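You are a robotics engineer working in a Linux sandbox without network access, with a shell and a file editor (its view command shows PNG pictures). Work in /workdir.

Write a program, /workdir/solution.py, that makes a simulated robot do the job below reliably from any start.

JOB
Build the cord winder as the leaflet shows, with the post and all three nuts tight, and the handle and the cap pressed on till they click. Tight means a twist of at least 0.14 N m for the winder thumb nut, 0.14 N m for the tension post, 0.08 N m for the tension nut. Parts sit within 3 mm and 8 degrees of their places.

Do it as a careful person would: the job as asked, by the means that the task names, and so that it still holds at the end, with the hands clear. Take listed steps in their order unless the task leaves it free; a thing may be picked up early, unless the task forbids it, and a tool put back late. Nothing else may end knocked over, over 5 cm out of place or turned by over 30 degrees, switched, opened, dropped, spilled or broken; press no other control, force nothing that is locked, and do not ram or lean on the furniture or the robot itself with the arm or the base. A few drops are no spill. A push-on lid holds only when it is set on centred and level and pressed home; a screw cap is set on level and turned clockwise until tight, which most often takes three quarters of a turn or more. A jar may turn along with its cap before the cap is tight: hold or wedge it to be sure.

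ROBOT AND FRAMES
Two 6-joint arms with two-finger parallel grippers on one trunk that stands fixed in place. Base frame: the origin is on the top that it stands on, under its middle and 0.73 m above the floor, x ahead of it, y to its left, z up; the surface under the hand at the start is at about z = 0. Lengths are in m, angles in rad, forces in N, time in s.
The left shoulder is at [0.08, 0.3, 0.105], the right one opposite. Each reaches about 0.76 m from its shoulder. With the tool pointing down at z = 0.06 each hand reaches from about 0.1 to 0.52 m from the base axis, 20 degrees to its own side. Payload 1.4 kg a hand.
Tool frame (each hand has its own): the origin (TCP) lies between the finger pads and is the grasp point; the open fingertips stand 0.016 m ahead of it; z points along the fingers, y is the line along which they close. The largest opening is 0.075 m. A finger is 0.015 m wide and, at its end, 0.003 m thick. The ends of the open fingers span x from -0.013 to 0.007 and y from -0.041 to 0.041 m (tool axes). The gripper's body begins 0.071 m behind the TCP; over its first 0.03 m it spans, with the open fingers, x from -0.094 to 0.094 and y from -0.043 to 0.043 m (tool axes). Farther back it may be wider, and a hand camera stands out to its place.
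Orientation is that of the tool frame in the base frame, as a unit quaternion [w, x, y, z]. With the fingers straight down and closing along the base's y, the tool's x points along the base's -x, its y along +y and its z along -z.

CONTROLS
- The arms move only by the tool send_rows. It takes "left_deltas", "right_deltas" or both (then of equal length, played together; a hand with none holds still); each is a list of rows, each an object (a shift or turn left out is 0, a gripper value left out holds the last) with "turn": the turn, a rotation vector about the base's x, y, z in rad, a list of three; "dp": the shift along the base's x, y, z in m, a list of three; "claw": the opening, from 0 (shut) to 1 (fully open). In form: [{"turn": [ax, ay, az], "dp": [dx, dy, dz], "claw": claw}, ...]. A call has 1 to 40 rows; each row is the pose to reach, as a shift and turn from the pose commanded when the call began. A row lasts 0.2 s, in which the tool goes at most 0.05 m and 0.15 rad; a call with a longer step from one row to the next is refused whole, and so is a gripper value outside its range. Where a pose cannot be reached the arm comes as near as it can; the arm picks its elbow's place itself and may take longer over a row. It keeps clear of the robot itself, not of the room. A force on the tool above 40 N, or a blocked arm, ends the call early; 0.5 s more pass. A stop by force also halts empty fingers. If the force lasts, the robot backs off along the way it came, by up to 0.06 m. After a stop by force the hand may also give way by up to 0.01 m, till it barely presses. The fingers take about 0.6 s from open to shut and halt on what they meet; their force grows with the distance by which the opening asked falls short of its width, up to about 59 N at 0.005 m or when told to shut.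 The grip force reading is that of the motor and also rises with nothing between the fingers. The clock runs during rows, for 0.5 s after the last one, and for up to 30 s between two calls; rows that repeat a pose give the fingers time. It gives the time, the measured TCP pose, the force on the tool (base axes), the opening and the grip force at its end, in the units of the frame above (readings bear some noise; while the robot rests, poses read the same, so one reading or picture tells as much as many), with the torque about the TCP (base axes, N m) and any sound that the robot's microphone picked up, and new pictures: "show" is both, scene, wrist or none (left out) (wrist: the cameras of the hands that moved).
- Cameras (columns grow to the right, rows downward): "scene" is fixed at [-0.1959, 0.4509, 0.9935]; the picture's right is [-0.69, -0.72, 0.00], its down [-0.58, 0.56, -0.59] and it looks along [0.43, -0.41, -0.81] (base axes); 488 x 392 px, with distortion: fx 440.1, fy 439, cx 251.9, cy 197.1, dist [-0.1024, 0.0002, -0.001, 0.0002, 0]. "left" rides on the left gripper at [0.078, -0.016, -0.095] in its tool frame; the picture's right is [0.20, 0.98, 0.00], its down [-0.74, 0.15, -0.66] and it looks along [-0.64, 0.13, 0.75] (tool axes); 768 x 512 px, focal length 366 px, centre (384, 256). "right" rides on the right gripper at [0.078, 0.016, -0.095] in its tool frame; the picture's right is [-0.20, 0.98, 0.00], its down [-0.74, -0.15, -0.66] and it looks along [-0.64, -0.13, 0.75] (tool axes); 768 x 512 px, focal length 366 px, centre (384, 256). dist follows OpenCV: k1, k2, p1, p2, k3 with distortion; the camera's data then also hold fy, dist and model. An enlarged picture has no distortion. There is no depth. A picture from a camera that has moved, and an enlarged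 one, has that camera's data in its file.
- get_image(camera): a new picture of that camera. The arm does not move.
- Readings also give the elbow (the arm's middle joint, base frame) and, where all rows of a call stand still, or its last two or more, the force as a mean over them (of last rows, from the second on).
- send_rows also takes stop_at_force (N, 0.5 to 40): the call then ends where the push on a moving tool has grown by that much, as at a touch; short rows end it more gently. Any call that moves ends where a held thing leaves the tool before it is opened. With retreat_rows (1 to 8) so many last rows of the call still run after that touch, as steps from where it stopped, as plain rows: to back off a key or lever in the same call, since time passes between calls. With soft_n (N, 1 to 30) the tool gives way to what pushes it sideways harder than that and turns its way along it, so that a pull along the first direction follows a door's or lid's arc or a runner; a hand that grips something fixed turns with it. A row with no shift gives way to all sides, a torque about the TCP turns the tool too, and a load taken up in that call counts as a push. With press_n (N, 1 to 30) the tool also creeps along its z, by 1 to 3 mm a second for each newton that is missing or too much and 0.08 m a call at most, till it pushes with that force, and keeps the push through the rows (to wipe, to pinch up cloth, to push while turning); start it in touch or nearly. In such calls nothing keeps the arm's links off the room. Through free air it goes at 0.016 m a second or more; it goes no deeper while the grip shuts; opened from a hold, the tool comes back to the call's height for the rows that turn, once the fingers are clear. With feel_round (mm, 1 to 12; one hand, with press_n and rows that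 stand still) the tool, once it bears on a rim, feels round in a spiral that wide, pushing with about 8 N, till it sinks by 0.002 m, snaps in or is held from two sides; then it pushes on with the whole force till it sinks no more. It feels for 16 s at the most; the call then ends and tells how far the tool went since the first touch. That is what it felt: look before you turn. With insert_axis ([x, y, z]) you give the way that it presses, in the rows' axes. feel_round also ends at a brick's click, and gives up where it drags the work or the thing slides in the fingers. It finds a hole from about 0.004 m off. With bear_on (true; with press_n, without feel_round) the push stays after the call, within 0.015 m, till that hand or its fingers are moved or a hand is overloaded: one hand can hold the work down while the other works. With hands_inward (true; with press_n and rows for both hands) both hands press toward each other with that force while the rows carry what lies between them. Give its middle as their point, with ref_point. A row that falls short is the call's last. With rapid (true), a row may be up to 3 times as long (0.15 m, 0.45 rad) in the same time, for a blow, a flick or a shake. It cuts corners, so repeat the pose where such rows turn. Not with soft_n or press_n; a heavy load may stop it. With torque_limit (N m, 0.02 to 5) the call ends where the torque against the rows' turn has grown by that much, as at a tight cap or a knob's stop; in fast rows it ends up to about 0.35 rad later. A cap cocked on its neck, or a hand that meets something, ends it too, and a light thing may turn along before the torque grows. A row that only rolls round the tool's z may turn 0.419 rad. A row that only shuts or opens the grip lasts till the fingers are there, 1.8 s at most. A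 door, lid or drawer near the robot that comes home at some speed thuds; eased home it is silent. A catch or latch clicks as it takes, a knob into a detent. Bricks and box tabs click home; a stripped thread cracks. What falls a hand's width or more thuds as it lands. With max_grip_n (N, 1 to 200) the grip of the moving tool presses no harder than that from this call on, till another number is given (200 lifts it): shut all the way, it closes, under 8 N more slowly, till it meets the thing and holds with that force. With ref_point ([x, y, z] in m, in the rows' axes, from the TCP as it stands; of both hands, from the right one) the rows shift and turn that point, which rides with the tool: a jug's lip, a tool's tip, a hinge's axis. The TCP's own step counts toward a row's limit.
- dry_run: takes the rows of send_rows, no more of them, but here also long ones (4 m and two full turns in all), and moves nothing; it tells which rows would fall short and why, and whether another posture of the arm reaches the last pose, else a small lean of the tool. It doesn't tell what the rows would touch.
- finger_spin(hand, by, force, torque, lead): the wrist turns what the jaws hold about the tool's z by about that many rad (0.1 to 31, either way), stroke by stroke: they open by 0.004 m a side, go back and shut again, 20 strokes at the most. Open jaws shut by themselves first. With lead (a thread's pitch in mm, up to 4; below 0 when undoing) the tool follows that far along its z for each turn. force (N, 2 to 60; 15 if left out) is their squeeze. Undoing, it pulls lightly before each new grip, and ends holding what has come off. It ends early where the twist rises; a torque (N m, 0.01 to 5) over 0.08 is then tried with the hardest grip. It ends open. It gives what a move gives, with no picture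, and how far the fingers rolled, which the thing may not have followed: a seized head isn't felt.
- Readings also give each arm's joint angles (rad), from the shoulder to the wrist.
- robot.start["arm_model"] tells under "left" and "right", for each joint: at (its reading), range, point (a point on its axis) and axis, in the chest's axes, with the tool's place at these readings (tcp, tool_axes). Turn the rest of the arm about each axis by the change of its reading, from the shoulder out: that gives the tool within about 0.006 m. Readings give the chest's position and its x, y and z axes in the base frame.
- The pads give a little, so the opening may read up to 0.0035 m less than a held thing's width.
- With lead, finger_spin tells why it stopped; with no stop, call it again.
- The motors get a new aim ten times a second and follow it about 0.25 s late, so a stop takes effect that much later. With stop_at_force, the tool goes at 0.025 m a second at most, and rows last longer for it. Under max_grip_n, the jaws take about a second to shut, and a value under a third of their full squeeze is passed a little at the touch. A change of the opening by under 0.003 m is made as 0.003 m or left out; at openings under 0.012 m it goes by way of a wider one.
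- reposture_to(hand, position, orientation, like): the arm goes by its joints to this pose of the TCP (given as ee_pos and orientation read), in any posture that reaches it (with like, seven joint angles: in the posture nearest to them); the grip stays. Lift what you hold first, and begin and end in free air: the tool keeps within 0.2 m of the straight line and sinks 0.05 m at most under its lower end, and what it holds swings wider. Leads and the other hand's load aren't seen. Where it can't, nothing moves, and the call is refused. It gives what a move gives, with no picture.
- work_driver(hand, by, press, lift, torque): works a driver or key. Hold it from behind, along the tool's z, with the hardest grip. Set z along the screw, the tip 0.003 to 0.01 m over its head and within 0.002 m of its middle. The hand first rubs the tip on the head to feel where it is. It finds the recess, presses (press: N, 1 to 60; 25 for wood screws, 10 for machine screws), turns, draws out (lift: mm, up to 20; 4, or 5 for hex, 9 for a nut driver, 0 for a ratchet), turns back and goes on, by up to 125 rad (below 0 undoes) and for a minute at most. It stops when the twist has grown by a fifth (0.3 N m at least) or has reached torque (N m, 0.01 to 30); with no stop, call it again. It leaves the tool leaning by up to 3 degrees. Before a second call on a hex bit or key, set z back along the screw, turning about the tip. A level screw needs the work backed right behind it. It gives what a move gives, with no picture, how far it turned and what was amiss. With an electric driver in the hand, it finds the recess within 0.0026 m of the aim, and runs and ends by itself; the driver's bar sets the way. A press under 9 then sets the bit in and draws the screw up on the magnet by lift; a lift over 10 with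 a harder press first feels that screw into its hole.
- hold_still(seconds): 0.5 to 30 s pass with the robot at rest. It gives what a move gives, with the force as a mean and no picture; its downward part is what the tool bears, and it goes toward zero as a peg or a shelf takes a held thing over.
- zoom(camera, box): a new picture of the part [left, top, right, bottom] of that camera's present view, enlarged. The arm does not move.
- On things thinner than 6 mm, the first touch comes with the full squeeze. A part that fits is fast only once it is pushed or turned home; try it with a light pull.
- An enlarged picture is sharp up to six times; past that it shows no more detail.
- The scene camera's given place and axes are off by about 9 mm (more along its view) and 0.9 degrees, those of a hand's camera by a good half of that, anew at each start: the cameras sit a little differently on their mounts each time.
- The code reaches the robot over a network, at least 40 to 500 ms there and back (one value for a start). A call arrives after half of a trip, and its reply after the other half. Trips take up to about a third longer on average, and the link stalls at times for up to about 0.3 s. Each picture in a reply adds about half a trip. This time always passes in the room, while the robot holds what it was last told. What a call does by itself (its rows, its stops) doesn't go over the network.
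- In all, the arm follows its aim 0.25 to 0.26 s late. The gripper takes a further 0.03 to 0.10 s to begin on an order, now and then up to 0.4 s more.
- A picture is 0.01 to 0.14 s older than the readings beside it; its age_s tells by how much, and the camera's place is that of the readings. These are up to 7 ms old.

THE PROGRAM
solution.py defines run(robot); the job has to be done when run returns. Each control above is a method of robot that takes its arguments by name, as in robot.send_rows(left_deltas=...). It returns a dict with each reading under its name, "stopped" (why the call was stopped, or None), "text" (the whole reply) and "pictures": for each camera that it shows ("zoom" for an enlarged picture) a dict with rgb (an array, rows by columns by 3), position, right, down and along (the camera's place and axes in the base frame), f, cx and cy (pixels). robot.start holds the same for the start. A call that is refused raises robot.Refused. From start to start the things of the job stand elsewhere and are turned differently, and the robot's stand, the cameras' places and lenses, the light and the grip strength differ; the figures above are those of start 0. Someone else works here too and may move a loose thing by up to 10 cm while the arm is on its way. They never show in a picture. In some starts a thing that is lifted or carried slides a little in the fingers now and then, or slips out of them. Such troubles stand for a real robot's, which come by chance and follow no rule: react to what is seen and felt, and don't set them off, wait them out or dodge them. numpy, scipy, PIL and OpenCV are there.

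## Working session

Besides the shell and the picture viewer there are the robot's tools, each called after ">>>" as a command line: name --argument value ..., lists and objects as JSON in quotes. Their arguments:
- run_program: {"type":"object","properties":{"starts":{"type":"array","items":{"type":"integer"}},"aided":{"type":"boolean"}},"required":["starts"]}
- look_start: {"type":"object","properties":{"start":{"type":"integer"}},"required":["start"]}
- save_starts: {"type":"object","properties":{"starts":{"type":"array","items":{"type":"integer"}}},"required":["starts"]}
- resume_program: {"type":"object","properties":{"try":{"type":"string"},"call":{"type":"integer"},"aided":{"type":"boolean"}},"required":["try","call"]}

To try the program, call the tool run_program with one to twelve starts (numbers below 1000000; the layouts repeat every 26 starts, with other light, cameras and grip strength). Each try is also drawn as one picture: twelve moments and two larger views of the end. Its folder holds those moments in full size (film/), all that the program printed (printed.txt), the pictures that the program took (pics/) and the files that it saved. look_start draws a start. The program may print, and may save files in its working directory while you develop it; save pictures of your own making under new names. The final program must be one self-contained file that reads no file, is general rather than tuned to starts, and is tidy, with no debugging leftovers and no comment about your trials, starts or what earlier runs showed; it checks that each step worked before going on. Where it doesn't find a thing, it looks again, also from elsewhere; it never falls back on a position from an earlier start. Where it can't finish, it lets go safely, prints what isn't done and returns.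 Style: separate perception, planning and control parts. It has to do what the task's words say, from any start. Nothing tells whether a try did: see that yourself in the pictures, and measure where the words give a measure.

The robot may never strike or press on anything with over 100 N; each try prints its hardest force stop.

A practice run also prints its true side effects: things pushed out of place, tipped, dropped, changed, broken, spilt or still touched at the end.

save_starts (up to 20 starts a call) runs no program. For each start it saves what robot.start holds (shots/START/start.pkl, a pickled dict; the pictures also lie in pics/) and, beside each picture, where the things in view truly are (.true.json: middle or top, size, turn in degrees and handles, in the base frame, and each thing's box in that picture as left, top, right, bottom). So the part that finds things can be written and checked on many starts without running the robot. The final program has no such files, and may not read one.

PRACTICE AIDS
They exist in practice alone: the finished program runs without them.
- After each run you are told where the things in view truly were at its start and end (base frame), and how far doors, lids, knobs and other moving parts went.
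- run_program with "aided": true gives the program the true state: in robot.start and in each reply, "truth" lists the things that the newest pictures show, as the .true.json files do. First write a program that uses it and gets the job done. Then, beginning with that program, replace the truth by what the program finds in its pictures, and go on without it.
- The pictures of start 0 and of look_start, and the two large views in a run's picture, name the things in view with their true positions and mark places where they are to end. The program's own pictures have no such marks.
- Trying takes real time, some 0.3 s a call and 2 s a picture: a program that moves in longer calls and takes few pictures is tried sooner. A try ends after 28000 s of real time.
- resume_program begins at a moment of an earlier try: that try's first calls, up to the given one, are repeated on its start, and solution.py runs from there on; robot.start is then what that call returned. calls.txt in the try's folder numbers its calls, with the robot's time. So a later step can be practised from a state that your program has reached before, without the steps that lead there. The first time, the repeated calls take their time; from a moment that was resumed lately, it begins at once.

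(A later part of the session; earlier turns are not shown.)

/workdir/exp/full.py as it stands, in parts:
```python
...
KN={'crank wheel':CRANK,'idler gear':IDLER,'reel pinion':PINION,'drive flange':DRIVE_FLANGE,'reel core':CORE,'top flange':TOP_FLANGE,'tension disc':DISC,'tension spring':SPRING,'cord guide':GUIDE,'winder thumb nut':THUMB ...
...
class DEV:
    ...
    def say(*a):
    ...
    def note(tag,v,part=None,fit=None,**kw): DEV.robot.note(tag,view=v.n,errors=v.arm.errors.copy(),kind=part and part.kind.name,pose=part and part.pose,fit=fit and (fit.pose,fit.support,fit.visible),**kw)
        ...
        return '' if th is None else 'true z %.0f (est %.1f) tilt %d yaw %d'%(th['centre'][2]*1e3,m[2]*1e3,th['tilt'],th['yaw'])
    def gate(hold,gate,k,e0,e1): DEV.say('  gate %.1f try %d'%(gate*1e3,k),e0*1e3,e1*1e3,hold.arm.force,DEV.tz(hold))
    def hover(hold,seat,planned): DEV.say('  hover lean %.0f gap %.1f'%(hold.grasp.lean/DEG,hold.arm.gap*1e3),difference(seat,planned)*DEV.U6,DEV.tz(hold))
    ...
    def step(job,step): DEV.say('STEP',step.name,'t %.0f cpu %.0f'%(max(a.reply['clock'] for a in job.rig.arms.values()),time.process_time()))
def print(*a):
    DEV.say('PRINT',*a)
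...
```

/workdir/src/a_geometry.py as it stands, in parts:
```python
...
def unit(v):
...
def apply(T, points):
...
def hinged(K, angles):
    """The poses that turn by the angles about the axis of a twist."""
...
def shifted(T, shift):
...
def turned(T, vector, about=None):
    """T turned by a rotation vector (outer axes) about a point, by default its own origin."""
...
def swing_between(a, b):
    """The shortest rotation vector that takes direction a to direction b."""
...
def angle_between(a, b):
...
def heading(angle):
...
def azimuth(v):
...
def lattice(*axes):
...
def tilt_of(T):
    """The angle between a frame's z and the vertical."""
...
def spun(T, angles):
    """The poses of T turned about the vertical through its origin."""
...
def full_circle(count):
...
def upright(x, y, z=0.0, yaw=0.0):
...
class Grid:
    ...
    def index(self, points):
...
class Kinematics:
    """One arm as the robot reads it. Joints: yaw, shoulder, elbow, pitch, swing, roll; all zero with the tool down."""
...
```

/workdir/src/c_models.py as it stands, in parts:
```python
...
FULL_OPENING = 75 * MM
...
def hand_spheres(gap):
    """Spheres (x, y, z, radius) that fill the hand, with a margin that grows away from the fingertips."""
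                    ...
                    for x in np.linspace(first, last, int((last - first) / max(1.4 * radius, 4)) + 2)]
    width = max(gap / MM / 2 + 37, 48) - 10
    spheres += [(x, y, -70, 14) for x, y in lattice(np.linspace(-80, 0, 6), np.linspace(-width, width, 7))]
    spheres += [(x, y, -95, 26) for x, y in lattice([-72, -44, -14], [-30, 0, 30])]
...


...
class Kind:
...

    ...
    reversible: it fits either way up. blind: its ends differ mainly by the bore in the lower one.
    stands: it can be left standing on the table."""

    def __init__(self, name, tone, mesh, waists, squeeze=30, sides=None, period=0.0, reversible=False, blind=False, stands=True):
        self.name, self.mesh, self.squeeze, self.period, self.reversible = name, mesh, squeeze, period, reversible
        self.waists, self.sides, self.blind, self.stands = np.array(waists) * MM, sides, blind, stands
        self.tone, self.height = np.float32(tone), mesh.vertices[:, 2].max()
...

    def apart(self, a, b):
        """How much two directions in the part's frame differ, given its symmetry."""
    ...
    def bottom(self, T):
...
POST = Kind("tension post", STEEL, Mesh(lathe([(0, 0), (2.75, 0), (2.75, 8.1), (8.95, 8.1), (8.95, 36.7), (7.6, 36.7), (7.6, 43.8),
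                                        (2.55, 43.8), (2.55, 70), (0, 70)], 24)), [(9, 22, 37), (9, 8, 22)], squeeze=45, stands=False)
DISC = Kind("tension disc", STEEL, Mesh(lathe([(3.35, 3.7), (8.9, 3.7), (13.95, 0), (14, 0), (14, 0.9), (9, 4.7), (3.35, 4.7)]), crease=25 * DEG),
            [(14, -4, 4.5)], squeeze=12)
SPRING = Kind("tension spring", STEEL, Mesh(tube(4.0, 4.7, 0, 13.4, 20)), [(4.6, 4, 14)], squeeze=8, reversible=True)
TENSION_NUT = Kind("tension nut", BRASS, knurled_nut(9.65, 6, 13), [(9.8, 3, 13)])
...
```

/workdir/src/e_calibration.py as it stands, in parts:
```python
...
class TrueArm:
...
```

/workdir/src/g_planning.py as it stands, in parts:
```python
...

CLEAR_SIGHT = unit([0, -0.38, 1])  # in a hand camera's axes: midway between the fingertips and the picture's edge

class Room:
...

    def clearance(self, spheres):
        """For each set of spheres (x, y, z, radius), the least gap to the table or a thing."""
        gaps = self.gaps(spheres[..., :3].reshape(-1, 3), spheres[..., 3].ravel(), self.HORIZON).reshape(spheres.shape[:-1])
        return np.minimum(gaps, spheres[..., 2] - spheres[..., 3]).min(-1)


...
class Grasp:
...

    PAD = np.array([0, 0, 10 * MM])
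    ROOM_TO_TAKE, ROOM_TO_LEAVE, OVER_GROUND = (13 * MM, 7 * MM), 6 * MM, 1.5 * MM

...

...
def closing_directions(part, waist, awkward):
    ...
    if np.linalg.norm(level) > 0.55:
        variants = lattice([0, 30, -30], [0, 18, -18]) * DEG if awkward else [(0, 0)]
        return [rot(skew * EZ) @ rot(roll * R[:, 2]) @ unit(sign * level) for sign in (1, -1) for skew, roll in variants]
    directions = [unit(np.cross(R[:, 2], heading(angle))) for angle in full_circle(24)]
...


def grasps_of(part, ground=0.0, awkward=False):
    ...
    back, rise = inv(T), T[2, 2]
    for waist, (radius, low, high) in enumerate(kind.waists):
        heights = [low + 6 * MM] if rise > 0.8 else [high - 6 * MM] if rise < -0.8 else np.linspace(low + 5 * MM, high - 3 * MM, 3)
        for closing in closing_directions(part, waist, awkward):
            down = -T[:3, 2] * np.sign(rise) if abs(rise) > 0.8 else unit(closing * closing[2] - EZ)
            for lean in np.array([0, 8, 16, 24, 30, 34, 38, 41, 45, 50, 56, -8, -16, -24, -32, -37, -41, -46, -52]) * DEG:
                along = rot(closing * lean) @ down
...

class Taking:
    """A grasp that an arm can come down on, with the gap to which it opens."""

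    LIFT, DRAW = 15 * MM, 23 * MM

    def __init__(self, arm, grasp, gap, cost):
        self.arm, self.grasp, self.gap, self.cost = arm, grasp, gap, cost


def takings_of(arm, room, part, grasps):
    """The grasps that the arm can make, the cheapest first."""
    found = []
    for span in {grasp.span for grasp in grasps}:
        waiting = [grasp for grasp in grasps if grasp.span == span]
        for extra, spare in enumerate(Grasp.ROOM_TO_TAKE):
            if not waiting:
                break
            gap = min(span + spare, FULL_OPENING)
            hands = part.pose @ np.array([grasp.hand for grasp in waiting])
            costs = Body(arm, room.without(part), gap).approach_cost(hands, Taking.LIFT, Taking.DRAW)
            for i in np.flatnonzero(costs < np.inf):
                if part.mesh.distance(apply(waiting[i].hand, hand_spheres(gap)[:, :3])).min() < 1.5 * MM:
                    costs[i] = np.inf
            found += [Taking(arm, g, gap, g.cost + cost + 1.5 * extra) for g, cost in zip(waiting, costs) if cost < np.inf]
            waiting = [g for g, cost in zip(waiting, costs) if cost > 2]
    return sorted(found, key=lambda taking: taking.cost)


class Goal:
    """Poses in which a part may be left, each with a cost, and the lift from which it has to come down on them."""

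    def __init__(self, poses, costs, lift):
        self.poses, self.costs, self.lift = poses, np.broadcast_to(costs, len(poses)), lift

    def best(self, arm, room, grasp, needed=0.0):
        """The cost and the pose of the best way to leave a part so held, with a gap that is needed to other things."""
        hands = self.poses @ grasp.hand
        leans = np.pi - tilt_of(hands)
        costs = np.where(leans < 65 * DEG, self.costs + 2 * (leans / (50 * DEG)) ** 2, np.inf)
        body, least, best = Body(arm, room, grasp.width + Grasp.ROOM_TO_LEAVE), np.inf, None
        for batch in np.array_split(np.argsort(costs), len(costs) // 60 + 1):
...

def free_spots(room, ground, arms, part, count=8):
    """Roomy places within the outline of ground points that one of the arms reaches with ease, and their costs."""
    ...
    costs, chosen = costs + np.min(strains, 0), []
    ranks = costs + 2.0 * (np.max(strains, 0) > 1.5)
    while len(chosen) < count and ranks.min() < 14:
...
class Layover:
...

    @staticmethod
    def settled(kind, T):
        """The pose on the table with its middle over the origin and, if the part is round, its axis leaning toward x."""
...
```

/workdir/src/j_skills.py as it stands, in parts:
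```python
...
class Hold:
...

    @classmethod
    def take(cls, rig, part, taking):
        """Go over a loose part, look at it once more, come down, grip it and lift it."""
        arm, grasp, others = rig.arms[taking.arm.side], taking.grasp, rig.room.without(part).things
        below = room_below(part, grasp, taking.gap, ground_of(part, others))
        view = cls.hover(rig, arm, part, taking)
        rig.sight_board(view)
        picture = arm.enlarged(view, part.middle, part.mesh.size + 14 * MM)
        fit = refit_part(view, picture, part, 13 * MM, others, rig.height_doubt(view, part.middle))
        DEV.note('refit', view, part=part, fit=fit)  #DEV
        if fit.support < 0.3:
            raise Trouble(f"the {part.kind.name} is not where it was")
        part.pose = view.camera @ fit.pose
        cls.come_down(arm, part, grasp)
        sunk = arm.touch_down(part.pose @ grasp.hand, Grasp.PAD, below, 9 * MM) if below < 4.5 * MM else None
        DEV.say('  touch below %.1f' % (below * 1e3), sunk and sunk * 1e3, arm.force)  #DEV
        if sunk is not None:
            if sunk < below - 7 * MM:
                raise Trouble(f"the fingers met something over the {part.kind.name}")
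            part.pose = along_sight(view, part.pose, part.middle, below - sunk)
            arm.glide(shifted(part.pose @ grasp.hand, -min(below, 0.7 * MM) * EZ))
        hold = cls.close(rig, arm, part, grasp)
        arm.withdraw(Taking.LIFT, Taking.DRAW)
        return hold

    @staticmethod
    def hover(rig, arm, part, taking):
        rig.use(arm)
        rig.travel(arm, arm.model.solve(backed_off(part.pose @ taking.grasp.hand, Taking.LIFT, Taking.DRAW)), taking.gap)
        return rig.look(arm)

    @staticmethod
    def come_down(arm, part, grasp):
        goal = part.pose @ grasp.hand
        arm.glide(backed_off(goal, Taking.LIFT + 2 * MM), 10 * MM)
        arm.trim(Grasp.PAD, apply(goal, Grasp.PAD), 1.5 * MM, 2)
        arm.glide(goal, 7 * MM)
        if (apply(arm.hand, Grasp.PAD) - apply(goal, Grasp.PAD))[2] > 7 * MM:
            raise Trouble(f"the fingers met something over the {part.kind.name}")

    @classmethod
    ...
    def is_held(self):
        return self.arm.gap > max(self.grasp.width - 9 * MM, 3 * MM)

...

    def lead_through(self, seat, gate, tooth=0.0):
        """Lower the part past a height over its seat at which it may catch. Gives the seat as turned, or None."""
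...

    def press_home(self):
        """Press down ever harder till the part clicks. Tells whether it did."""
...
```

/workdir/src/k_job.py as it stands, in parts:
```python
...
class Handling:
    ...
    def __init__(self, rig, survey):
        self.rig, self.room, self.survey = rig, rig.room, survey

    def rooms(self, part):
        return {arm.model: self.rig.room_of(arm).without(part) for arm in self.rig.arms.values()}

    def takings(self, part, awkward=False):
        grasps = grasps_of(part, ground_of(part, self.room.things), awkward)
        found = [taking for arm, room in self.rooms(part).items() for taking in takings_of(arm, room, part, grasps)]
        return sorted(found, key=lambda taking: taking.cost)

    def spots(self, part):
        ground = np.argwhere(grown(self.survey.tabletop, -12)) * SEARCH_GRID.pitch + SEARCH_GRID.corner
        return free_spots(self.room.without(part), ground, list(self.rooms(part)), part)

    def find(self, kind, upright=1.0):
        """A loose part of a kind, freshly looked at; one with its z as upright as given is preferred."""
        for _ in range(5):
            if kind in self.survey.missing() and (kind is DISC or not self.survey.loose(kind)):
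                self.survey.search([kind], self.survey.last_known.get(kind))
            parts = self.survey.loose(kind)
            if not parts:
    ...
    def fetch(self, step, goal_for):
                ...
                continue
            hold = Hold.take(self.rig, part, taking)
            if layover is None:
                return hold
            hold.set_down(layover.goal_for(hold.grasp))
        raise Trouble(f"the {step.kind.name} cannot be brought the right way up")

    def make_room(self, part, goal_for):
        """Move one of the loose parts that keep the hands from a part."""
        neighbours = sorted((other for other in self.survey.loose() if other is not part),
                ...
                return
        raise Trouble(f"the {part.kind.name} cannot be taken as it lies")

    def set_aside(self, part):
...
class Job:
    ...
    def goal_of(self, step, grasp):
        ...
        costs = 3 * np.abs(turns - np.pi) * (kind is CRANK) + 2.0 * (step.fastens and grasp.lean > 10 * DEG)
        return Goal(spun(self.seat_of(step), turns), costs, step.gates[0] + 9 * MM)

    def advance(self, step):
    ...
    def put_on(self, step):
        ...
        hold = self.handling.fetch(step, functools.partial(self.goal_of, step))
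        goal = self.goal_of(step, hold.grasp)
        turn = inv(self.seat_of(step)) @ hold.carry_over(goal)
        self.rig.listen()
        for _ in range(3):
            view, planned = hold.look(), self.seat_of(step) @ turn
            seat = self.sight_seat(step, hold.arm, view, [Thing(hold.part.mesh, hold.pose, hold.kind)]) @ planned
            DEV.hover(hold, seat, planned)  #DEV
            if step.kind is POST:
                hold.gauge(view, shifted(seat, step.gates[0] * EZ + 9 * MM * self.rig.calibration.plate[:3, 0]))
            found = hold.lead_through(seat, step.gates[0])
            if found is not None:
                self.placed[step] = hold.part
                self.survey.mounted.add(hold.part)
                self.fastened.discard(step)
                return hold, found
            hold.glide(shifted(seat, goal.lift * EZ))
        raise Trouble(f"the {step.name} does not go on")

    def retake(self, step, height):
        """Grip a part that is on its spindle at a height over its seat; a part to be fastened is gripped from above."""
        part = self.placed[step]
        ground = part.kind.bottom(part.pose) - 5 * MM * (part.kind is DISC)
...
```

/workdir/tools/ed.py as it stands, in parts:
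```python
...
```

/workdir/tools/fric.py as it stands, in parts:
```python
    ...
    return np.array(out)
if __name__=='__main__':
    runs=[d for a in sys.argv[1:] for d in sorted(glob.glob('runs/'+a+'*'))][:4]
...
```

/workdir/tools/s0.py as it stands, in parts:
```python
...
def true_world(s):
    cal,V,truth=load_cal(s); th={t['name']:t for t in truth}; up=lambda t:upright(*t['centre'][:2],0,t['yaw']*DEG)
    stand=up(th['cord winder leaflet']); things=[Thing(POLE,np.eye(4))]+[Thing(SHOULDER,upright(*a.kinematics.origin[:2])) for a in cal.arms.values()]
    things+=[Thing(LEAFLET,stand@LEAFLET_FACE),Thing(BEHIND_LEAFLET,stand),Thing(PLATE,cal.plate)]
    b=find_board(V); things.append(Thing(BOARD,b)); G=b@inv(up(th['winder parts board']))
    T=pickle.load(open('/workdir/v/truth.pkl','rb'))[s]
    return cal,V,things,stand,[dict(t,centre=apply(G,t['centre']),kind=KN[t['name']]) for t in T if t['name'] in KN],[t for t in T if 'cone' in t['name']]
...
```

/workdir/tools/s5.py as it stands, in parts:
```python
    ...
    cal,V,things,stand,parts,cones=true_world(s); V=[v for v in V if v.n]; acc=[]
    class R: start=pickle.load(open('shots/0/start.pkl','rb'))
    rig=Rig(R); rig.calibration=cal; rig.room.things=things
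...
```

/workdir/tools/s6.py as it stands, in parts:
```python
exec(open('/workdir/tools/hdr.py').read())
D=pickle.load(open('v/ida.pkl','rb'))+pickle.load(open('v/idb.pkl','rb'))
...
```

```bash
cd /workdir && cat > /tmp/fix2.py <<'E'
exec(open('/workdir/tools/ed.py').read())
edit('c_models.py',
("""    width = max(gap / MM / 2 + 37, 48) - 10
""","""    spheres += [(x, sign * (gap / MM / 2 + y), -42 + 0.42 * (x + 56), 7)
                for x, y, sign in lattice(np.linspace(-56, -88, 5), [7, 18], [1, -1])]
    width = max(gap / MM / 2 + 37, 48) - 10
"""),
("[(9, 22, 37), (9, 8, 22)], squeeze=45, stands=False)","[(9, 22, 37), (9, 8, 22), (2.55, 46, 68)], squeeze=45, stands=False)"),
("[(14, -4, 4.5)], squeeze=12)","[(14, -4, 4.5)], squeeze=22)"),
)
edit('g_planning.py',
("""        variants = lattice([0, 30, -30], [0, 18, -18]) * DEG if awkward else [(0, 0)]
""","""        rolls = [0, 18, -18, 30, -30, 42, -42][:7 if part.kind.waists[waist, 0] < Grasp.THIN / 2 else 3]
        variants = lattice([0, 30, -30], rolls) * DEG if awkward else [(0, 0)]
"""),
("""    PAD = np.array([0, 0, 10 * MM])
""","""    PAD, THIN = np.array([0, 0, 10 * MM]), 6 * MM
"""),
("np.array([0, 8, 16, 24, 30, 34, 38, 41, 45, 50, 56, -8, -16, -24, -32, -37, -41, -46, -52]) * DEG:","LEANS:"),
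("""CLEAR_SIGHT = unit""","""LEANS = np.array([0, 8, 16, 24, 30, 33, 36, 40, 45, 50, 56, -8, -16, -24, -32, -37, -41, -45, -52]) * DEG
CLEAR_SIGHT = unit"""),
("""    for waist, (radius, low, high) in enumerate(kind.waists):
        heights""","""    for waist, (radius, low, high) in enumerate(kind.waists):
        if 2 * radius < Grasp.THIN and not awkward:
            continue
        heights"""),
(("class Taking:","class Goal:"),'''class Taking:
    """A grasp that an arm can come down on, with the gap to which it opens."""

    LIFT, DRAW = 15 * MM, 23 * MM

    def __init__(self, arm, grasp, gap, cost):
        self.arm, self.grasp, self.gap, self.cost = arm, grasp, gap, cost


def takings_of(arm, room, part, grasps):
    """The grasps that the arm can make, the cheapest first."""
    found, others = [], room.without(part)
    for span in {grasp.span for grasp in grasps}:
        waiting = [grasp for grasp in grasps if grasp.span == span]
        for extra, spare in enumerate(Grasp.ROOM_TO_TAKE):
            if not waiting:
                break
            gap = min(span + spare, FULL_OPENING)
            hands = part.pose @ np.array([grasp.hand for grasp in waiting])
            costs = Body(arm, others, gap).approach_cost(hands, Taking.LIFT, Taking.DRAW)
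            for i in np.flatnonzero(costs < np.inf):
                touches = part.mesh.distance(apply(waiting[i].hand, hand_spheres(gap)[:, :3])).min() < 1.5 * MM
                if touches or others.clearance(placed_spheres(hands[i], hand_spheres(waiting[i].width))) < -MM:
                    costs[i] = np.inf
            found += [Taking(arm, g, gap, g.cost + cost + 1.5 * extra) for g, cost in zip(waiting, costs) if cost < np.inf]
            waiting = [g for g, cost in zip(waiting, costs) if cost > 2]
    return sorted(found, key=lambda taking: taking.cost)


def shove_along(arm, room, part, ground, way):
    """The place behind a part, as a Taking, from which the shut fingers can slide it along a way; or None."""
    leans, rolls = lattice([0, 14, 26, 35, 42, 47, 52], np.arange(-105, 106, 15)).T * DEG
    hands = upright(0, 0, 0, azimuth(part.middle - arm.kinematics.origin)) @ hinged(twist(EY), -leans) @ hinged(twist(EZ), rolls)
    hands = hands @ pose(rotation=Kinematics.TOOL[:3, :3])
    spheres, forward = hand_spheres(0.0), unit(way)
    tips = placed_spheres(hands, spheres[spheres[:, 2] > 14 * MM])
    hands[:, :3, 3] = [*part.middle[:2], ground + Grasp.OVER_GROUND] - np.c_[tips[..., :2].mean(1), (tips[..., 2] - tips[..., 3]).min(1)]
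    for _ in range(40):
        hands[Room([part]).gaps_of(placed_spheres(hands, spheres)) < 4 * MM, :3, 3] -= 2.5 * MM * forward
    costs = Body(arm, room, 0.0).approach_cost(hands, Taking.LIFT, Taking.DRAW) + 3 * leans + 1 - np.abs(hands[:, :3, 1] @ forward)
    body = Body(arm, room.without(part), 0.0)
    for i in np.argsort(costs)[:np.isfinite(costs).sum()]:
        q = arm.solve(np.array([shifted(hands[i], share * way) for share in np.linspace(0, 1.1, 12)]))
        if body.reaches(q).all() and body.clearance(q).min() > -0.5 * MM:
            return Taking(arm, Grasp(part.kind, inv(part.pose) @ hands[i], 0.0), 0.0, costs[i])
    return None


'''),
("""    def clearance(self, spheres):
        \"\"\"For each set of spheres (x, y, z, radius), the least gap to the table or a thing.\"\"\"
        gaps = self.gaps(spheres[..., :3].reshape(-1, 3), spheres[..., 3].ravel(), self.HORIZON).reshape(spheres.shape[:-1])
        return np.minimum(gaps, spheres[..., 2] - spheres[..., 3]).min(-1)
""","""    def gaps_of(self, spheres):
        \"\"\"For each set of spheres (x, y, z, radius), the least gap to a thing.\"\"\"
        return self.gaps(spheres[..., :3].reshape(-1, 3), spheres[..., 3].ravel(), self.HORIZON).reshape(spheres.shape[:-1]).min(-1)

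    def clearance(self, spheres):
        \"\"\"The same, counting the table too.\"\"\"
        return np.minimum(self.gaps_of(spheres), (spheres[..., 2] - spheres[..., 3]).min(-1))
"""),
(("def free_spots","    ranks = costs"),'''def strains_at(arms, spots):
    """How hard it is for each of the arms to work at each of the spots."""
    return np.array([((np.linalg.norm((spots - arm.kinematics.origin)[:, :2], axis=1) - 0.31) / 0.14) ** 4 for arm in arms])


def ways_to_ease(room, arms, part):
    """The level shifts by which a part is free to slide to a roomier or nearer place, the best first."""
    ways = np.array([[0, 0, 0], *(length * MM * heading(angle) for angle in full_circle(24) for length in (25, 45, 70))])
    poses = np.array([[shifted(part.pose, share * way) for share in np.linspace(0, 1, 10)] for way in ways])
    gaps = room.gaps_of(placed_spheres(poses, part.kind.skin))
    rolling = (1 - np.abs(unit(ways) @ part.pose[:3, 2])) * (abs(part.pose[2, 2]) < 0.5)
    around = room.gaps(part.middle + ways, 0.0, 70 * MM)
    costs = strains_at(arms, part.middle + ways).min(0) + 10 * (1 - around / (70 * MM)) ** 2
    good = (gaps.min(1) > min(gaps[0, 0], 2 * MM) - 1.5 * MM) & (costs < costs[0] - 0.5)
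    return ways[good][np.argsort((costs + 2 * rolling)[good])]


def free_spots(room, ground, arms, part, count=8):
    """Roomy places within the outline of ground points that one of the arms reaches with ease, and their costs."""
    faces = ConvexHull(ground[:, :2]).equations
    spots = lattice(np.arange(0.1, 0.62, 0.02), np.arange(-0.56, 0.57, 0.02), [8 * MM])
    spots = spots[(spots[:, :2] @ faces[:, :2].T + faces[:, 2]).max(1) < 0]
    gaps = room.gaps(spots, np.linalg.norm(part.mesh.vertices[:, :2], axis=1).max(), 70 * MM)
    costs = np.where(gaps > 14 * MM, (1 - gaps / (70 * MM)) ** 2 * 6, np.inf) + np.linalg.norm(spots - part.middle, axis=1)
    strains = strains_at(arms, spots)
    costs, chosen = costs + np.min(strains, 0), []
'''),
)
edit('j_skills.py',
(("    @classmethod\n    def take(","    @staticmethod\n    def hover"),'''    @classmethod
    def take(cls, rig, part, taking):
        """Grip a loose part and lift it."""
        arm = cls.reach_for(rig, part, taking)
        hold = cls.close(rig, arm, part, taking.grasp)
        arm.withdraw(Taking.LIFT, Taking.DRAW)
        return hold

    @classmethod
    def shove(cls, rig, part, taking, way):
        """Slide a loose part along a way with the shut fingers."""
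        arm = cls.reach_for(rig, part, taking)
        arm.glide(shifted(part.pose @ taking.grasp.hand, 1.1 * way), 4 * MM)
        part.pose = shifted(part.pose, way)
        arm.glide(shifted(arm.hand, 4 * MM * (EZ - unit(way))))
        arm.withdraw(Taking.LIFT, Taking.DRAW)

    @classmethod
    def reach_for(cls, rig, part, taking):
        """Go over a loose part, look at it once more and come down, feeling for the ground if it is near. Gives the arm."""
        arm, grasp, others = rig.arms[taking.arm.side], taking.grasp, rig.room.without(part).things
        below = room_below(part, grasp, taking.gap, ground_of(part, others))
        view = cls.hover(rig, arm, part, taking)
        rig.sight_board(view)
        picture = arm.enlarged(view, part.middle, part.mesh.size + 14 * MM)
        fit = refit_part(view, picture, part, 13 * MM, others, rig.height_doubt(view, part.middle))
        DEV.note('refit', view, part=part, fit=fit)  #DEV
        if fit.support < 0.3:
            raise Trouble(f"the {part.kind.name} is not where it was")
        part.pose = view.camera @ fit.pose
        cls.come_down(arm, part, grasp)
        sunk = arm.touch_down(part.pose @ grasp.hand, Grasp.PAD, below, 9 * MM) if below < 4.5 * MM else None
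        DEV.say('  touch below %.1f' % (below * 1e3), sunk and sunk * 1e3, arm.force)  #DEV
        if sunk is not None:
            if sunk < below - 7 * MM:
                raise Trouble(f"the fingers met something over the {part.kind.name}")
            part.pose = along_sight(view, part.pose, part.middle, below - sunk)
            arm.glide(shifted(part.pose @ grasp.hand, -min(below, 0.7 * MM) * EZ))
        return arm

'''),
("max(self.grasp.width - 9 * MM, 3 * MM)","max(self.grasp.width - 9 * MM, 0.25 * self.grasp.width)"),
(("    def lead_through","    def press_home"),'''    def has_tipped(self):
        """Whether a new look shows that the part has turned between the fingers."""
        before = self.grasp.hand[2, :3]
        self.look()
        return angle_between(before, self.grasp.hand[2, :3]) > 9 * DEG

    def height_over(self, T):
        """How high the part's foot is over where it would be in the pose T."""
        return (apply(self.arm.hand, self.foot) - apply(T @ self.grasp.hand, self.foot))[2]

    def poise(self, T):
        """Bring the part down to a pose in free air, its foot truly over its place. Gives how far the arm droops."""
        self.glide(shifted(T, 4 * MM * EZ), 8 * MM)
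        droop = np.clip(4 * MM - self.height_over(T), -MM, 6 * MM)
        self.glide(shifted(T, droop * EZ), 3 * MM)
        self.arm.trim(self.foot, apply(T @ self.grasp.hand, self.foot), 0.5 * MM, 4)
        return droop

    def lead_through(self, seat, gate, tooth=0.0):
        """Lower the part past a height over its seat at which it may catch. Gives the seat as turned, or None."""
        random = np.random.default_rng(round(self.arm.reply["clock"]))
        for attempt in range(10 if tooth else 6):
            aim = turned(seat, tooth * ((attempt + 1) // 2) * (-1) ** attempt * EZ)
            if attempt > 1 and not tooth:
                aim = shifted(aim, heading(random.uniform(0, 2 * np.pi)) * 0.35 * MM * attempt)
            droop = self.poise(shifted(aim, (gate + 2.5 * MM) * EZ))
            e0 = apply(self.arm.hand, self.foot) - apply(aim @ self.grasp.hand, self.foot)  #DEV
            self.glide(shifted(aim, (gate + min(droop, 2 * MM) - 7 * MM) * EZ), 2.5 * MM)
            DEV.gate(self, gate, attempt, e0, apply(self.arm.hand, self.foot) - apply(aim @ self.grasp.hand, self.foot), droop)  #DEV
            if self.height_over(aim) < gate - 2.8 * MM:
                return aim
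            if self.kind.tips and self.has_tipped():
                break
        return None

'''),
)
edit('c_models.py',
("""    stands: it can be left standing on the table.\"\"\"

    def __init__(self, name, tone, mesh, waists, squeeze=30, sides=None, period=0.0, reversible=False, blind=False, stands=True):
""","""    stands: it can be left standing on the table. tips: a light push turns it between the fingers.\"\"\"

    def __init__(self, name, tone, mesh, waists, squeeze=30, sides=None, period=0.0, reversible=False, blind=False, stands=True,
                 tips=False):
"""),
("self.waists, self.sides, self.blind, self.stands = np.array(waists) * MM, sides, blind, stands","self.waists, self.sides, self.blind, self.stands, self.tips = np.array(waists) * MM, sides, blind, stands, tips"),
("squeeze=22)","squeeze=22, tips=True)"),
("[(4.6, 4, 14)], squeeze=8, reversible=True)","[(4.6, 4, 14)], squeeze=8, reversible=True, tips=True)"),
)
edit('k_job.py',
("""        self.rig, self.room, self.survey = rig, rig.room, survey

""","""        self.rig, self.room, self.survey = rig, rig.room, survey
        self.misses = []

"""),
("""        found = [taking for arm, room in self.rooms(part).items() for taking in takings_of(arm, room, part, grasps)]
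        return sorted(found, key=lambda taking: taking.cost)
""","""        found = [taking for arm, room in self.rooms(part).items() for taking in takings_of(arm, room, part, grasps)]
        for missed in (hand for hand in self.misses if np.linalg.norm(hand[:3, 3] - part.middle) < part.mesh.size + 15 * MM):
            for taking in found:
                taking.cost += 4 * np.exp(5 * (np.trace(missed[:3, :3].T @ (part.pose @ taking.grasp.hand)[:3, :3]) - 3))
        return sorted(found, key=lambda taking: taking.cost)

    def take(self, part, taking):
        \"\"\"Take a part; a way of taking it that fails is avoided afterwards.\"\"\"
        self.misses.append(part.pose @ taking.grasp.hand)
        hold = Hold.take(self.rig, part, taking)
        self.misses.pop()
        return hold
"""),
("""            hold = Hold.take(self.rig, part, taking)
            if layover is None:""","""            hold = self.take(part, taking)
            if layover is None:"""),
("""                hold = Hold.take(self.rig, part, taking)
                hold.set_down(layover.goal_for(hold.grasp))
                return True
        return False
""","""                hold = self.take(part, taking)
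                hold.set_down(layover.goal_for(hold.grasp))
                return True
        return False

    def shove(self, part):
        \"\"\"Slide a part to where it is easier to take. Tells whether there was a way to.\"\"\"
        rooms, ground = self.rooms(part), ground_of(part, self.room.things)
        ways = ways_to_ease(self.room.without(part), list(rooms), part) if part.kind.bottom(part.pose) < ground + 2 * MM else []
        for way in (way for way in ways if self.survey.tabletop[SEARCH_GRID.index(part.middle + way)]):
            shoves = [shove_along(arm, Room([*room.things, part]), part, ground, way) for arm, room in rooms.items()]
            if any(shoves):
                taking = min(filter(None, shoves), key=lambda taking: taking.cost)
                DEV.say(' shove', part.kind.name, taking.arm.side, way * 1e3, 180 - tilt_of(part.pose @ taking.grasp.hand) / DEG)  #DEV
                Hold.shove(self.rig, part, taking, way)
                return True
        return False
"""),
('''"""Move one of the loose parts that keep the hands from a part."""''','''"""Move one of the loose parts that keep the hands from a part, or else slide the part or a neighbour away."""'''),
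("""        raise Trouble(f"the {part.kind.name} cannot be taken as it lies")
""","""        close = [other for other in neighbours if np.linalg.norm(other.middle - part.middle) < other.mesh.size + part.mesh.size + 30 * MM]
        if not any(self.shove(thing) for thing in [part, *close]):
            raise Trouble(f"the {part.kind.name} cannot be taken as it lies")
"""),
("""        return Goal(spun(self.seat_of(step), turns), costs, step.gates[0] + 9 * MM)
""","""        return Goal(spun(self.seat_of(step), turns), costs if grasp.width > Grasp.THIN else np.inf, step.gates[0] + 10 * MM)
"""),
(("        goal = self.goal_of(step, hold.grasp)\n","        raise Trouble(f\"the {step.name} does not go on\")"),'''        self.rig.listen()
        for _ in range(4):
            goal = self.goal_of(step, hold.grasp)
            turn = inv(self.seat_of(step)) @ hold.carry_over(goal)
            view, planned = hold.look(), self.seat_of(step) @ turn
            seat = self.sight_seat(step, hold.arm, view, [Thing(hold.part.mesh, hold.pose, hold.kind)]) @ planned
            DEV.hover(hold, seat, planned)  #DEV
            if tilt_of(hold.pose @ inv(seat)) > 8 * DEG:
                continue
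            if step.kind is POST:
                hold.gauge(view, shifted(seat, step.gates[0] * EZ + 9 * MM * self.rig.calibration.plate[:3, 0]))
            found = hold.lead_through(seat, step.gates[0])
            if found is not None and not (step.kind.tips and hold.has_tipped()):
                self.placed[step] = hold.part
                self.survey.mounted.add(hold.part)
                self.fastened.discard(step)
                return hold, found
            hold.arm.withdraw(goal.lift - hold.height_over(seat))
'''),
)
E
python3 /tmp/fix2.py && sed -i "s/def gate(hold,gate,k,e0,e1): DEV.say('  gate %.1f try %d'%(gate\*1e3,k)/def gate(hold,gate,k,e0,e1,droop): DEV.say('  gate %.1f try %d droop %.1f'%(gate*1e3,k,droop*1e3)/" exp/full.py && grep -c droop exp/full.py; cat tools/hdr.py tools/surv.py
```

```text
1
import sys,time,pickle,json,glob,os; sys.path.insert(0,'/workdir/tools')
import dev,viz; dev.load_src(globals())
np.set_printoptions(precision=2,suppress=True,linewidth=170)
U6=np.array([1e3]*3+[1/DEG]*3)

def load_views(s,run='007'):
    run=f'/workdir/runs/{run}_start{s}'; L=dev.read_log(run); F=dev.pic_files(run)
    start=dict(L[0][3]); start['pictures']={c:dev.load_pic(run,0,c,L,F) for c in('left','right')}
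    cal=Calibration(start); V=[]; truth={}
    qp={sd:a.kinematics.from_reply(start) for sd,a in cal.arms.items()}; lag={sd:np.zeros(6) for sd in qp}
    for n,name,kw,r,t in L:
        if 'left_ee_pos' in r:
            for sd,a in cal.arms.items():
                q=a.kinematics.from_reply(r); lag[sd]=np.clip(lag[sd]-(q-qp[sd])/TrueArm.PLAY,-1,1); qp[sd]=q
                if sd in r.get('pictures',{}):
                    v=View(a,q,lag[sd],r[sd+'_finger_gap'],Picture(dev.load_pic(run,n,sd,L,F))); v.n=n; v.tiles=lambda n=n:[dev.load_pic(run,n+i,'zoom',L,F) for i in(1,2,3,4)]; V.append(v)
        tr=r.get('truth')
        if tr:
            for th in (tr if isinstance(tr,list) else sum(tr.values(),[])): truth[th['name'],tuple(th['centre'])]=th
    return cal,V,list(truth.values())
def load_cal(s):
    cal,V,truth=load_views(s); st,cov,sg,mounts=pickle.load(open('/workdir/v/cals.pkl','rb'))[s]
    cal.state,cal.covariance=st,cov; cal.plate=upright(*st[:2],0,st[2])
    cal.sightings=[(a,b,c,Fit(d['pose'],d['information'],d['support'],d['visible'],1),e) for a,b,c,d,e in sg]
    for sd,a in cal.arms.items(): a.mount=mounts[sd]; a.set_errors(st[cal.slots[sd]])
    return cal,V,truth
NAMES={'crank wheel':'crank','idler gear':'idler','reel pinion':'pinion','drive flange':'dflange','reel core':'core','top flange':'tflange','tension disc':'disc','tension spring':'spring','cord guide':'guide','winder thumb nut':'nut','idler cap':'cap','crank handle':'handle','tension post':'post','tension nut':'tnut'}
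```

```bash
cd /workdir && cat > /tmp/fix3.py <<'E'
exec(open('/workdir/tools/ed.py').read())
edit('j_skills.py',
("""        self.glide(shifted(T, 4 * MM * EZ), 8 * MM)
        droop = np.clip(4 * MM - self.height_over(T), -MM, 6 * MM)
        self.glide(shifted(T, droop * EZ), 3 * MM)
""","""        droop = 0.0
        if not -1.2 * MM < self.height_over(T) < 3 * MM:
            self.glide(shifted(T, 3 * MM * EZ), 8 * MM)
            droop = np.clip(3 * MM - self.height_over(T), -MM, 6 * MM)
            self.glide(shifted(T, droop * EZ), 3 * MM)
"""))
edit('k_job.py',
("""        return Goal(spun(self.seat_of(step), turns), costs if grasp.width > Grasp.THIN else np.inf, step.gates[0] + 10 * MM)
""","""        seat = self.seat_of(step) @ (kind.flip if kind.reversible and grasp.lean > 90 * DEG else np.eye(4))
        return Goal(spun(seat, turns), costs if grasp.width > Grasp.THIN else np.inf, step.gates[0] + 10 * MM)
"""))
E
python3 /tmp/fix3.py; cat > tools/t11.py <<'E'
# offline planner test from true poses
exec(open('/workdir/tools/hdr.py').read()); exec(open('tools/surv.py').read()); exec(open('exp/full.py').read().split('def print')[0])
dev.one_thread(); import builtins
OUT=[]; DEV.say=lambda *a:OUT.append(' '.join(str(np.round(x)) if isinstance(x,(float,np.ndarray)) else str(x) for x in a).strip())
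class FS(Survey):
    def __init__(s,rig): s.rig,s.room=rig,rig.room; s.mounted=set(); s.last_known={}; s.tabletop=(SEARCH_GRID.x>-0.1)&(SEARCH_GRID.x<0.8)&(np.abs(SEARCH_GRID.y)<0.75)
    def inspect(s,p): return True
    def search(s,*a): pass
def take(cls,rig,part,t):
    h=cls(rig,rig.arms[t.arm.side],part,t.grasp.closed()); return h
def set_down(s,goal):
    c,T=goal.best(s.arm.model,s.rig.room_of(s.arm),s.grasp); assert c<np.inf
    T=at_rest_(s.kind,T); s.part.pose=T; s.rig.hold=None; s.rig.room.things.append(s.part)
def at_rest_(kind,T):
    down=-T[2,:3]; rest=min(kind.rests,key=lambda r:kind.apart(down,-r[2,:3])); face=-rest[2,:3]
    if not kind.sides: face=np.r_[unit(down[:2])*np.linalg.norm(face[:2]),abs(face[2])*np.sign(down[2]) if kind.reversible else face[2]]
    T=kind.grounded(turned(T,swing_between(T[:3,:3]@face,-EZ),apply(T,kind.mesh.centre)),0.); return T@kind.flip if kind.reversible and T[2,2]<0 else T
def shove(cls,rig,part,t,way): part.pose=shifted(part.pose,way)
Hold.take=classmethod(take); Hold.set_down=set_down; Hold.shove=classmethod(shove)
def world(s):
    cal,V,truth=load_cal(s); th={t['name']:t for t in truth}; up=lambda t:upright(*t['centre'][:2],0,t['yaw']*DEG)
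    class R: start=pickle.load(open('shots/0/start.pkl','rb'))
    job=Job(R); rig=job.rig; rig.calibration=cal
    for sd,a in rig.arms.items(): a.model=cal.arms[sd]; a.kinematics=a.model.kinematics
    stand=up(th['cord winder leaflet']); rig.room.things+=[Thing(LEAFLET,stand@LEAFLET_FACE),Thing(BEHIND_LEAFLET,stand),Thing(PLATE,cal.plate),Thing(BOARD,up(th['winder parts board']))]
    job.survey=FS(rig); job.handling=Handling(rig,job.survey)
    for t in pickle.load(open('/workdir/v/truth.pkl','rb'))[s]:
        k=KN.get(t['name'])
        if 'cone' in t['name']: rig.room.things.append(Thing(CONE,up(t)))
        if k:
            T=pose(rotation=rot(EZ*t['yaw']*DEG)@rot(EX*(180-t['tilt'] if k is DISC else t['tilt'])*DEG)); T=shifted(T,t['centre']-apply(T,k.mesh.centre)); rig.room.things.append(Thing(k.mesh,T,k))
    return rig,job
if __name__=='__main__':
  rng=np.random.default_rng(int(sys.argv[1]))
  for s in (map(int,sys.argv[2:]) if sys.argv[2:] else range(12)):
    rig,job=world(s); res=[]
    for p in job.survey.loose(): p.pose=turned(p.pose,EZ*rng.uniform(0,6.3)*(abs(p.pose[2,2])<.9),p.middle)
    for st in STEPS:
        OUT.clear(); t0=time.time(); ok=True
        for _ in range(8):
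            if job.clear_plate(): break
        try: h=job.handling.fetch(st,functools.partial(job.goal_of,st)); part=h.part; rig.room.things.append(part)
        except Trouble as e: OUT.append('FAIL '+str(e)); part=job.survey.loose(st.kind)[0]
        if len(OUT)>1 or time.time()-t0>5 or float(OUT[0].split()[1])>10: res.append('  %s (%.0fs): %s'%(st.name,time.time()-t0,' | '.join(OUT).replace('plan ','').replace("'",'').replace('right','R').replace('left','L').replace('layover','lay')))
        part.pose=job.seat_of(st)@upright(0,0,0,np.pi*(st.kind is CRANK)); job.placed[st]=part; job.survey.mounted.add(part)
    builtins.print(s,'\n'.join(res),flush=True)
E
(timeout 560 python3 tools/t11.py 0 0 1 2 3 4 5 > /tmp/o1 2>&1 &  timeout 560 python3 tools/t11.py 0 6 7 8 9 10 11 > /tmp/o2 2>&1; wait); cat /tmp/o1 /tmp/o2 | cut -c1-260
```

```text
0 
1   crank handle (7s): 8.9 (L, 51)
  tension post (9s): 22.8 (R, 82) lay | 7.0 (R, 45)
2   reel pinion (2s): aside tension spring R 8 | 3.2 (R, 16)
  tension post (8s): 21.9 (R, 53) lay | 6.8 (R, 45)
3   crank handle (0s): 10.9 (R, 65)
  cord guide (11s): inf None | shove cord guide R [-18.  68.   0.] 42.0 | 5.5 (R, 52)
4   reel pinion (2s): aside drive flange L 8 | 3.1 (L, 16)
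  tension post (62s): inf None | shove tension post L [ 35. -61.   0.] 47.0 | inf None | shove tension post R [ 18. -68.   0.] 0.0 | 12.6 (R, 52)
5   reel pinion (2s): aside tension post R 74 | 3.1 (R, 16)
  crank handle (74s): inf None | FAIL the crank handle cannot be taken as it lies
  tension spring (31s): 12.7 (R, 90) lay | 12.1 (R, 90) lay | 12.1 (R, 90) lay | 12.1 (R, 90) lay | 12.1 (R, 90) lay | 12.1 (R, 90) lay | 12.1 (R, 90) lay | 12.1 (R, 90) lay | FAIL the tension spring cannot be brought the R way up
6   reel pinion (2s): aside drive flange R 8 | 3.8 (L, 32)
  crank handle (57s): inf None | shove crank handle R [-61.  35.   0.] 14.0 | 11.1 (L, 68)
  tension post (3s): 14.5 (R, 90) lay | 7.3 (L, 49)
7   reel pinion (2s): aside tension post R 82 | 3.0 (R, 16)
  crank handle (7s): 8.9 (L, 51)
  thumb nut on the reel (3s): 15.1 (L, 135) lay | 6.7 (R, 45)
8   reel pinion (2s): aside reel core L 8 | 3.0 (L, 16)
  crank handle (6s): 9.4 (L, 58)
9   reel pinion (2s): aside tension nut R 0 | 3.1 (R, 16)
  crank handle (8s): 9.9 (L, 63)
  tension post (125s): inf None | shove tension post R [12. 43.  0.] 0.0 | inf None | shove tension post R [ 23. -39.   0.] 0.0 | inf None | FAIL the tension post cannot be taken as it lies
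10   drive flange (9s): inf None | shove tension spring R [-61.  35.   0.] 42.0 | inf None | FAIL the drive flange cannot be taken as it lies
11   thumb nut on the reel (11s): 18.0 (R, 172) lay | 13.9 (L, 135) lay | 6.7 (R, 45)
  tension post (24s): 14.7 (R, 106) lay | 13.8 (R, 98) lay | 13.8 (R, 98) lay | 13.8 (R, 98) lay | 13.8 (R, 98) lay | 13.8 (R, 98) lay | 13.8 (R, 98) lay | 13.8 (R, 98) lay | FAIL the tension post cannot be brought the R way up
```

```bash
cd /workdir && cat > tools/t12.py <<'E'
# debug one plan: t12.py seed layout step
exec(open('/workdir/tools/t11.py').read().split("if __name__")[0])
def upto(seed,s,k):
    rng=np.random.default_rng(seed)
    for s0 in (range(s) if s<6 else range(6,s)):
        rig,job=world(s0)
        for p in job.survey.loose(): rng.uniform(0,6.3)
    rig,job=world(s)
    for p in job.survey.loose(): p.pose=turned(p.pose,EZ*rng.uniform(0,6.3)*(abs(p.pose[2,2])<.9),p.middle)
    for _ in range(8):
        if job.clear_plate(): break
    for st in STEPS[:k]:
        part=min(job.survey.loose(st.kind),key=lambda p:-p.pose[2,2]*st.place[2,2]); part.pose=job.seat_of(st)@upright(0,0,0,np.pi*(st.kind is CRANK)); job.placed[st]=part; job.survey.mounted.add(part)
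    return rig,job,STEPS[k]
def show(s,k,seed=0):
    rig,job,st=upto(seed,s,k); H=job.handling; part=job.survey.loose(st.kind)[0]; gf=functools.partial(job.goal_of,st)
    print('==',s,st.name,part.middle*1e3,'axis',part.pose[:3,2],'seat',job.seat_of(st)[:3,3]*1e3,'r',[round(np.linalg.norm((job.seat_of(st)[:3,3]-a.kinematics.origin)[:2]),3) for a in rig.arms.values()])
    for aw in(False,True):
        tk=H.takings(part,aw); print(' takings',len(tk),sorted({(t.arm.side[0],round(t.grasp.lean/DEG/5)*5) for t in tk}))
    rooms=H.rooms(part); sp=H.spots(part); print(' spots',[(tuple(np.round(p[:2]*1e3).astype(int).tolist()),round(float(c),1)) for p,c in sp])
    lay=Layover(part,sp).look_ahead(rooms,gf)
    print(' rests',[round(tilt_of(r)/DEG) for r in lay.rests],[(round(c.min(),1),int(np.isfinite(c).sum())) for c in lay.costs])
    return rig,job,st,part,gf,lay
if __name__=='__main__':
    for a in sys.argv[1:]: show(*map(int,a.split(',')))
E
(timeout 560 python3 tools/t12.py 3,14 4,10 5,3 5,13 > /tmp/o1 2>&1 &  timeout 560 python3 tools/t12.py 6,3 9,10 10,6 11,10 > /tmp/o2 2>&1; wait); cat /tmp/o1 /tmp/o2 | cut -c1-330
```

```text
== 3 cord guide [ 666. -426.   41.] axis [0. 0. 1.] seat [ 438.45 -322.4     2.  ] r [np.float64(0.379), np.float64(0.728)]
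 takings 2 [('r', 45), ('r', 50)]
 takings 2 [('r', 45), ('r', 50)]
 spots [((240, -40), 0.6), ((240, 120), 0.7), ((100, -100), 0.8), ((100, 60), 1.2), ((300, -40), 0.6), ((340, -480), 0.3), ((200, -540), 0.5), ((280, -340), 0.5)]
 rests [90, 90, 90, 90] [(np.float64(inf), 0), (np.float64(inf), 0), (np.float64(inf), 0), (np.float64(inf), 0)]
== 4 tension post [ 124. -228.    9.] axis [-1.   -0.04  0.  ] seat [277.06  65.63   5.9 ] r [np.float64(0.425), np.float64(0.319)]
 takings 6 [('r', 115), ('r', 120)]
 takings 81 [('r', 55), ('r', 60), ('r', 65), ('r', 75), ('r', 80), ('r', 90), ('r', 95), ('r', 100), ('r', 105), ('r', 110), ('r', 115), ('r', 120)]
 spots [((140, 20), 0.2), ((380, 20), 1.3), ((100, -80), 0.3), ((120, 80), 0.4), ((320, -320), 0.2), ((260, -460), 0.3), ((140, -560), 0.3), ((420, -440), 0.5)]
 rests [90] [(np.float64(inf), 0)]
== 5 crank handle [291. -33.   9.] axis [ 0.71 -0.7   0.02] seat [ 343.48 -123.15   54.  ] r [np.float64(0.334), np.float64(0.509)]
 takings 63 [('l', 95), ('l', 105), ('l', 115), ('l', 120), ('l', 125), ('l', 130), ('r', 75), ('r', 80), ('r', 90), ('r', 95), ('r', 105), ('r', 115), ('r', 120), ('r', 125), ('r', 130)]
 takings 261 [('l', 80), ('l', 90), ('l', 95), ('l', 105), ('l', 110), ('l', 115), ('l', 120), ('l', 125), ('l', 130), ('l', 135), ('r', 75), ('r', 80), ('r', 90), ('r', 95), ('r', 105), ('r', 110), ('r', 115), ('r', 120), ('r', 125), ('r', 130)]
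 spots [((280, -40), 0.0), ((240, 120), 0.2), ((120, -60), 0.2), ((340, -40), 0.1), ((100, 100), 0.4), ((140, -120), 0.6), ((380, 180), 0.2), ((320, 320), 0.4)]
 rests [0, 90] [(np.float64(0.7), 96), (np.float64(inf), 0)]
== 5 tension spring [ 263. -394.    5.] axis [ 1.  -0.1  0. ] seat [ 343.07 -336.55   52.4 ] r [np.float64(0.285), np.float64(0.697)]
 takings 30 [('r', 75), ('r', 80), ('r', 90), ('r', 100), ('r', 105), ('r', 115), ('r', 120), ('r', 125), ('r', 130), ('r', 135)]
 takings 141 [('r', 75), ('r', 80), ('r', 85), ('r', 90), ('r', 95), ('r', 100), ('r', 105), ('r', 110), ('r', 115), ('r', 120), ('r', 125), ('r', 130), ('r', 135)]
 spots [((240, -80), 0.3), ((140, 40), 0.5), ((300, 60), 0.5), ((100, -140), 1.5), ((100, 80), 0.6), ((360, 40), 0.6), ((160, -540), 0.2), ((360, 200), 0.6)]
 rests [0, 90] [(np.float64(1.0), 96), (np.float64(inf), 0)]
== 6 crank handle [233. -66.   9.] axis [ 1.   -0.03  0.02] seat [250.43   3.98  54.  ] r [np.float64(0.359), np.float64(0.352)]
 takings 0 []
 takings 18 [('l', 75), ('l', 80), ('l', 90), ('l', 95), ('l', 105), ('l', 110), ('l', 115), ('l', 120), ('l', 125), ('r', 110), ('r', 115), ('r', 120), ('r', 125)]
 spots [((140, -40), 0.1), ((140, 120), 0.6), ((320, 80), 0.8), ((180, -100), 0.2), ((300, -220), 0.2), ((280, -460), 0.4), ((320, 320), 0.4), ((160, -560), 0.5)]
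 rests [0, 90] [(np.float64(0.7), 96), (np.float64(inf), 0)]
== 9 tension post [ 356. -132.    9.] axis [-0.05  1.    0.  ] seat [ 284.92 -184.75    5.9 ] r [np.float64(0.253), np.float64(0.534)]
 takings 50 [('r', 90), ('r', 100), ('r', 105), ('r', 115), ('r', 120), ('r', 125), ('r', 130)]
 takings 291 [('l', 45), ('l', 50), ('l', 55), ('l', 60), ('l', 65), ('l', 70), ('l', 75), ('l', 85), ('l', 90), ('r', 65), ('r', 75), ('r', 80), ('r', 85), ('r', 90), ('r', 95), ('r', 100), ('r', 105), ('r', 115), ('r', 120), ('r', 125), ('r', 130), ('r', 135)]
 spots [((140, -40), 0.2), ((240, 120), 0.3), ((380, 20), 1.3), ((100, -80), 0.4), ((180, 120), 0.5), ((380, 180), 0.3), ((440, -420), 0.5), ((320, 320), 0.5)]
 rests [90] [(np.float64(inf), 0)]
== 10 drive flange [ 744. -226.    6.] axis [0. 0. 1.] seat [ 342.74 -108.73   29.5 ] r [np.float64(0.341), np.float64(0.497)]
 takings 0 []
 takings 0 []
 spots [((240, 120), 0.6), ((140, -100), 0.8), ((140, 60), 0.7), ((380, 20), 2.3), ((320, -320), 0.5), ((360, -480), 0.5), ((220, -540), 0.6), ((340, 300), 0.7)]
 rests [0] [(np.float64(1.0), 96)]
== 11 tension post [ 512. -141.    9.] axis [0.01 1.   0.  ] seat [ 406.65 -156.32    5.9 ] r [np.float64(0.375), np.float64(0.573)]
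 takings 59 [('r', 80), ('r', 90), ('r', 100), ('r', 105), ('r', 115), ('r', 120), ('r', 125)]
 takings 461 [('l', 45), ('l', 50), ('l', 55), ('l', 60), ('l', 65), ('l', 75), ('r', 50), ('r', 55), ('r', 60), ('r', 65), ('r', 70), ('r', 75), ('r', 80), ('r', 85), ('r', 90), ('r', 95), ('r', 100), ('r', 105), ('r', 110), ('r', 115), ('r', 120), ('r', 125)]
 spots [((280, 100), 0.3), ((160, 0), 0.4), ((100, -140), 1.8), ((100, 140), 1.9), ((400, 0), 1.9), ((340, -280), 0.2), ((280, -440), 0.4), ((340, 280), 0.5)]
 rests [90] [(np.float64(9.7), 24)]
```

```bash
cd /workdir && cat > /tmp/a.py <<'E'
exec(open('/workdir/tools/t12.py').read().split("if __name__")[0])
for s in range(12):
    rig,job,st=upto(0,s,10); H=job.handling; part=job.survey.loose(POST)[0]; rooms=H.rooms(part); seat=job.seat_of(st); out=[]
    for lean in (45,49,53,-54,-58):
        row=[]
        for arm,room in rooms.items():
            R=rot(EY*lean*DEG)@np.diag([-1.,1,-1]); hand=pose(np.array([0,0,34*MM])-R@Grasp.PAD,R)
            hands=spun(seat,full_circle(72))@hand; b=Body(arm,room,24*MM); q=arm.solve(np.stack([backed_off(hands,h*MM) for h in(0,18)],1)); ok=b.reaches(q).all(1)
            c=b.clearance(q[ok]).min(1)*1e3 if ok.any() else np.array([-99]); row.append('%d/%d/%.0f'%(ok.sum(),(c>0).sum(),c.max()))
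        out.append('%d: '%lean+' '.join(row))
    print(s,'yaw %.0f'%(azimuth(seat[:3,0])/DEG),' | '.join(out))
print(hand[:3,0])
E
python3 /tmp/a.py
```

```text
Traceback (most recent call last):
  File "/tmp/a.py", line 1, in <module>
    exec(open('/workdir/tools/t12.py').read().split("if __name__")[0])
    ~~~~^^^^^^^^^^^^^^^^^^^^^^^^^^^^^^^^^^^^^^^^^^^^^^^^^^^^^^^^^^^^^^
  File "<string>", line 2
    exec(open('/workdir/tools/t11.py').read().split("
                                                    ^
SyntaxError: unterminated string literal (detected at line 2)
```

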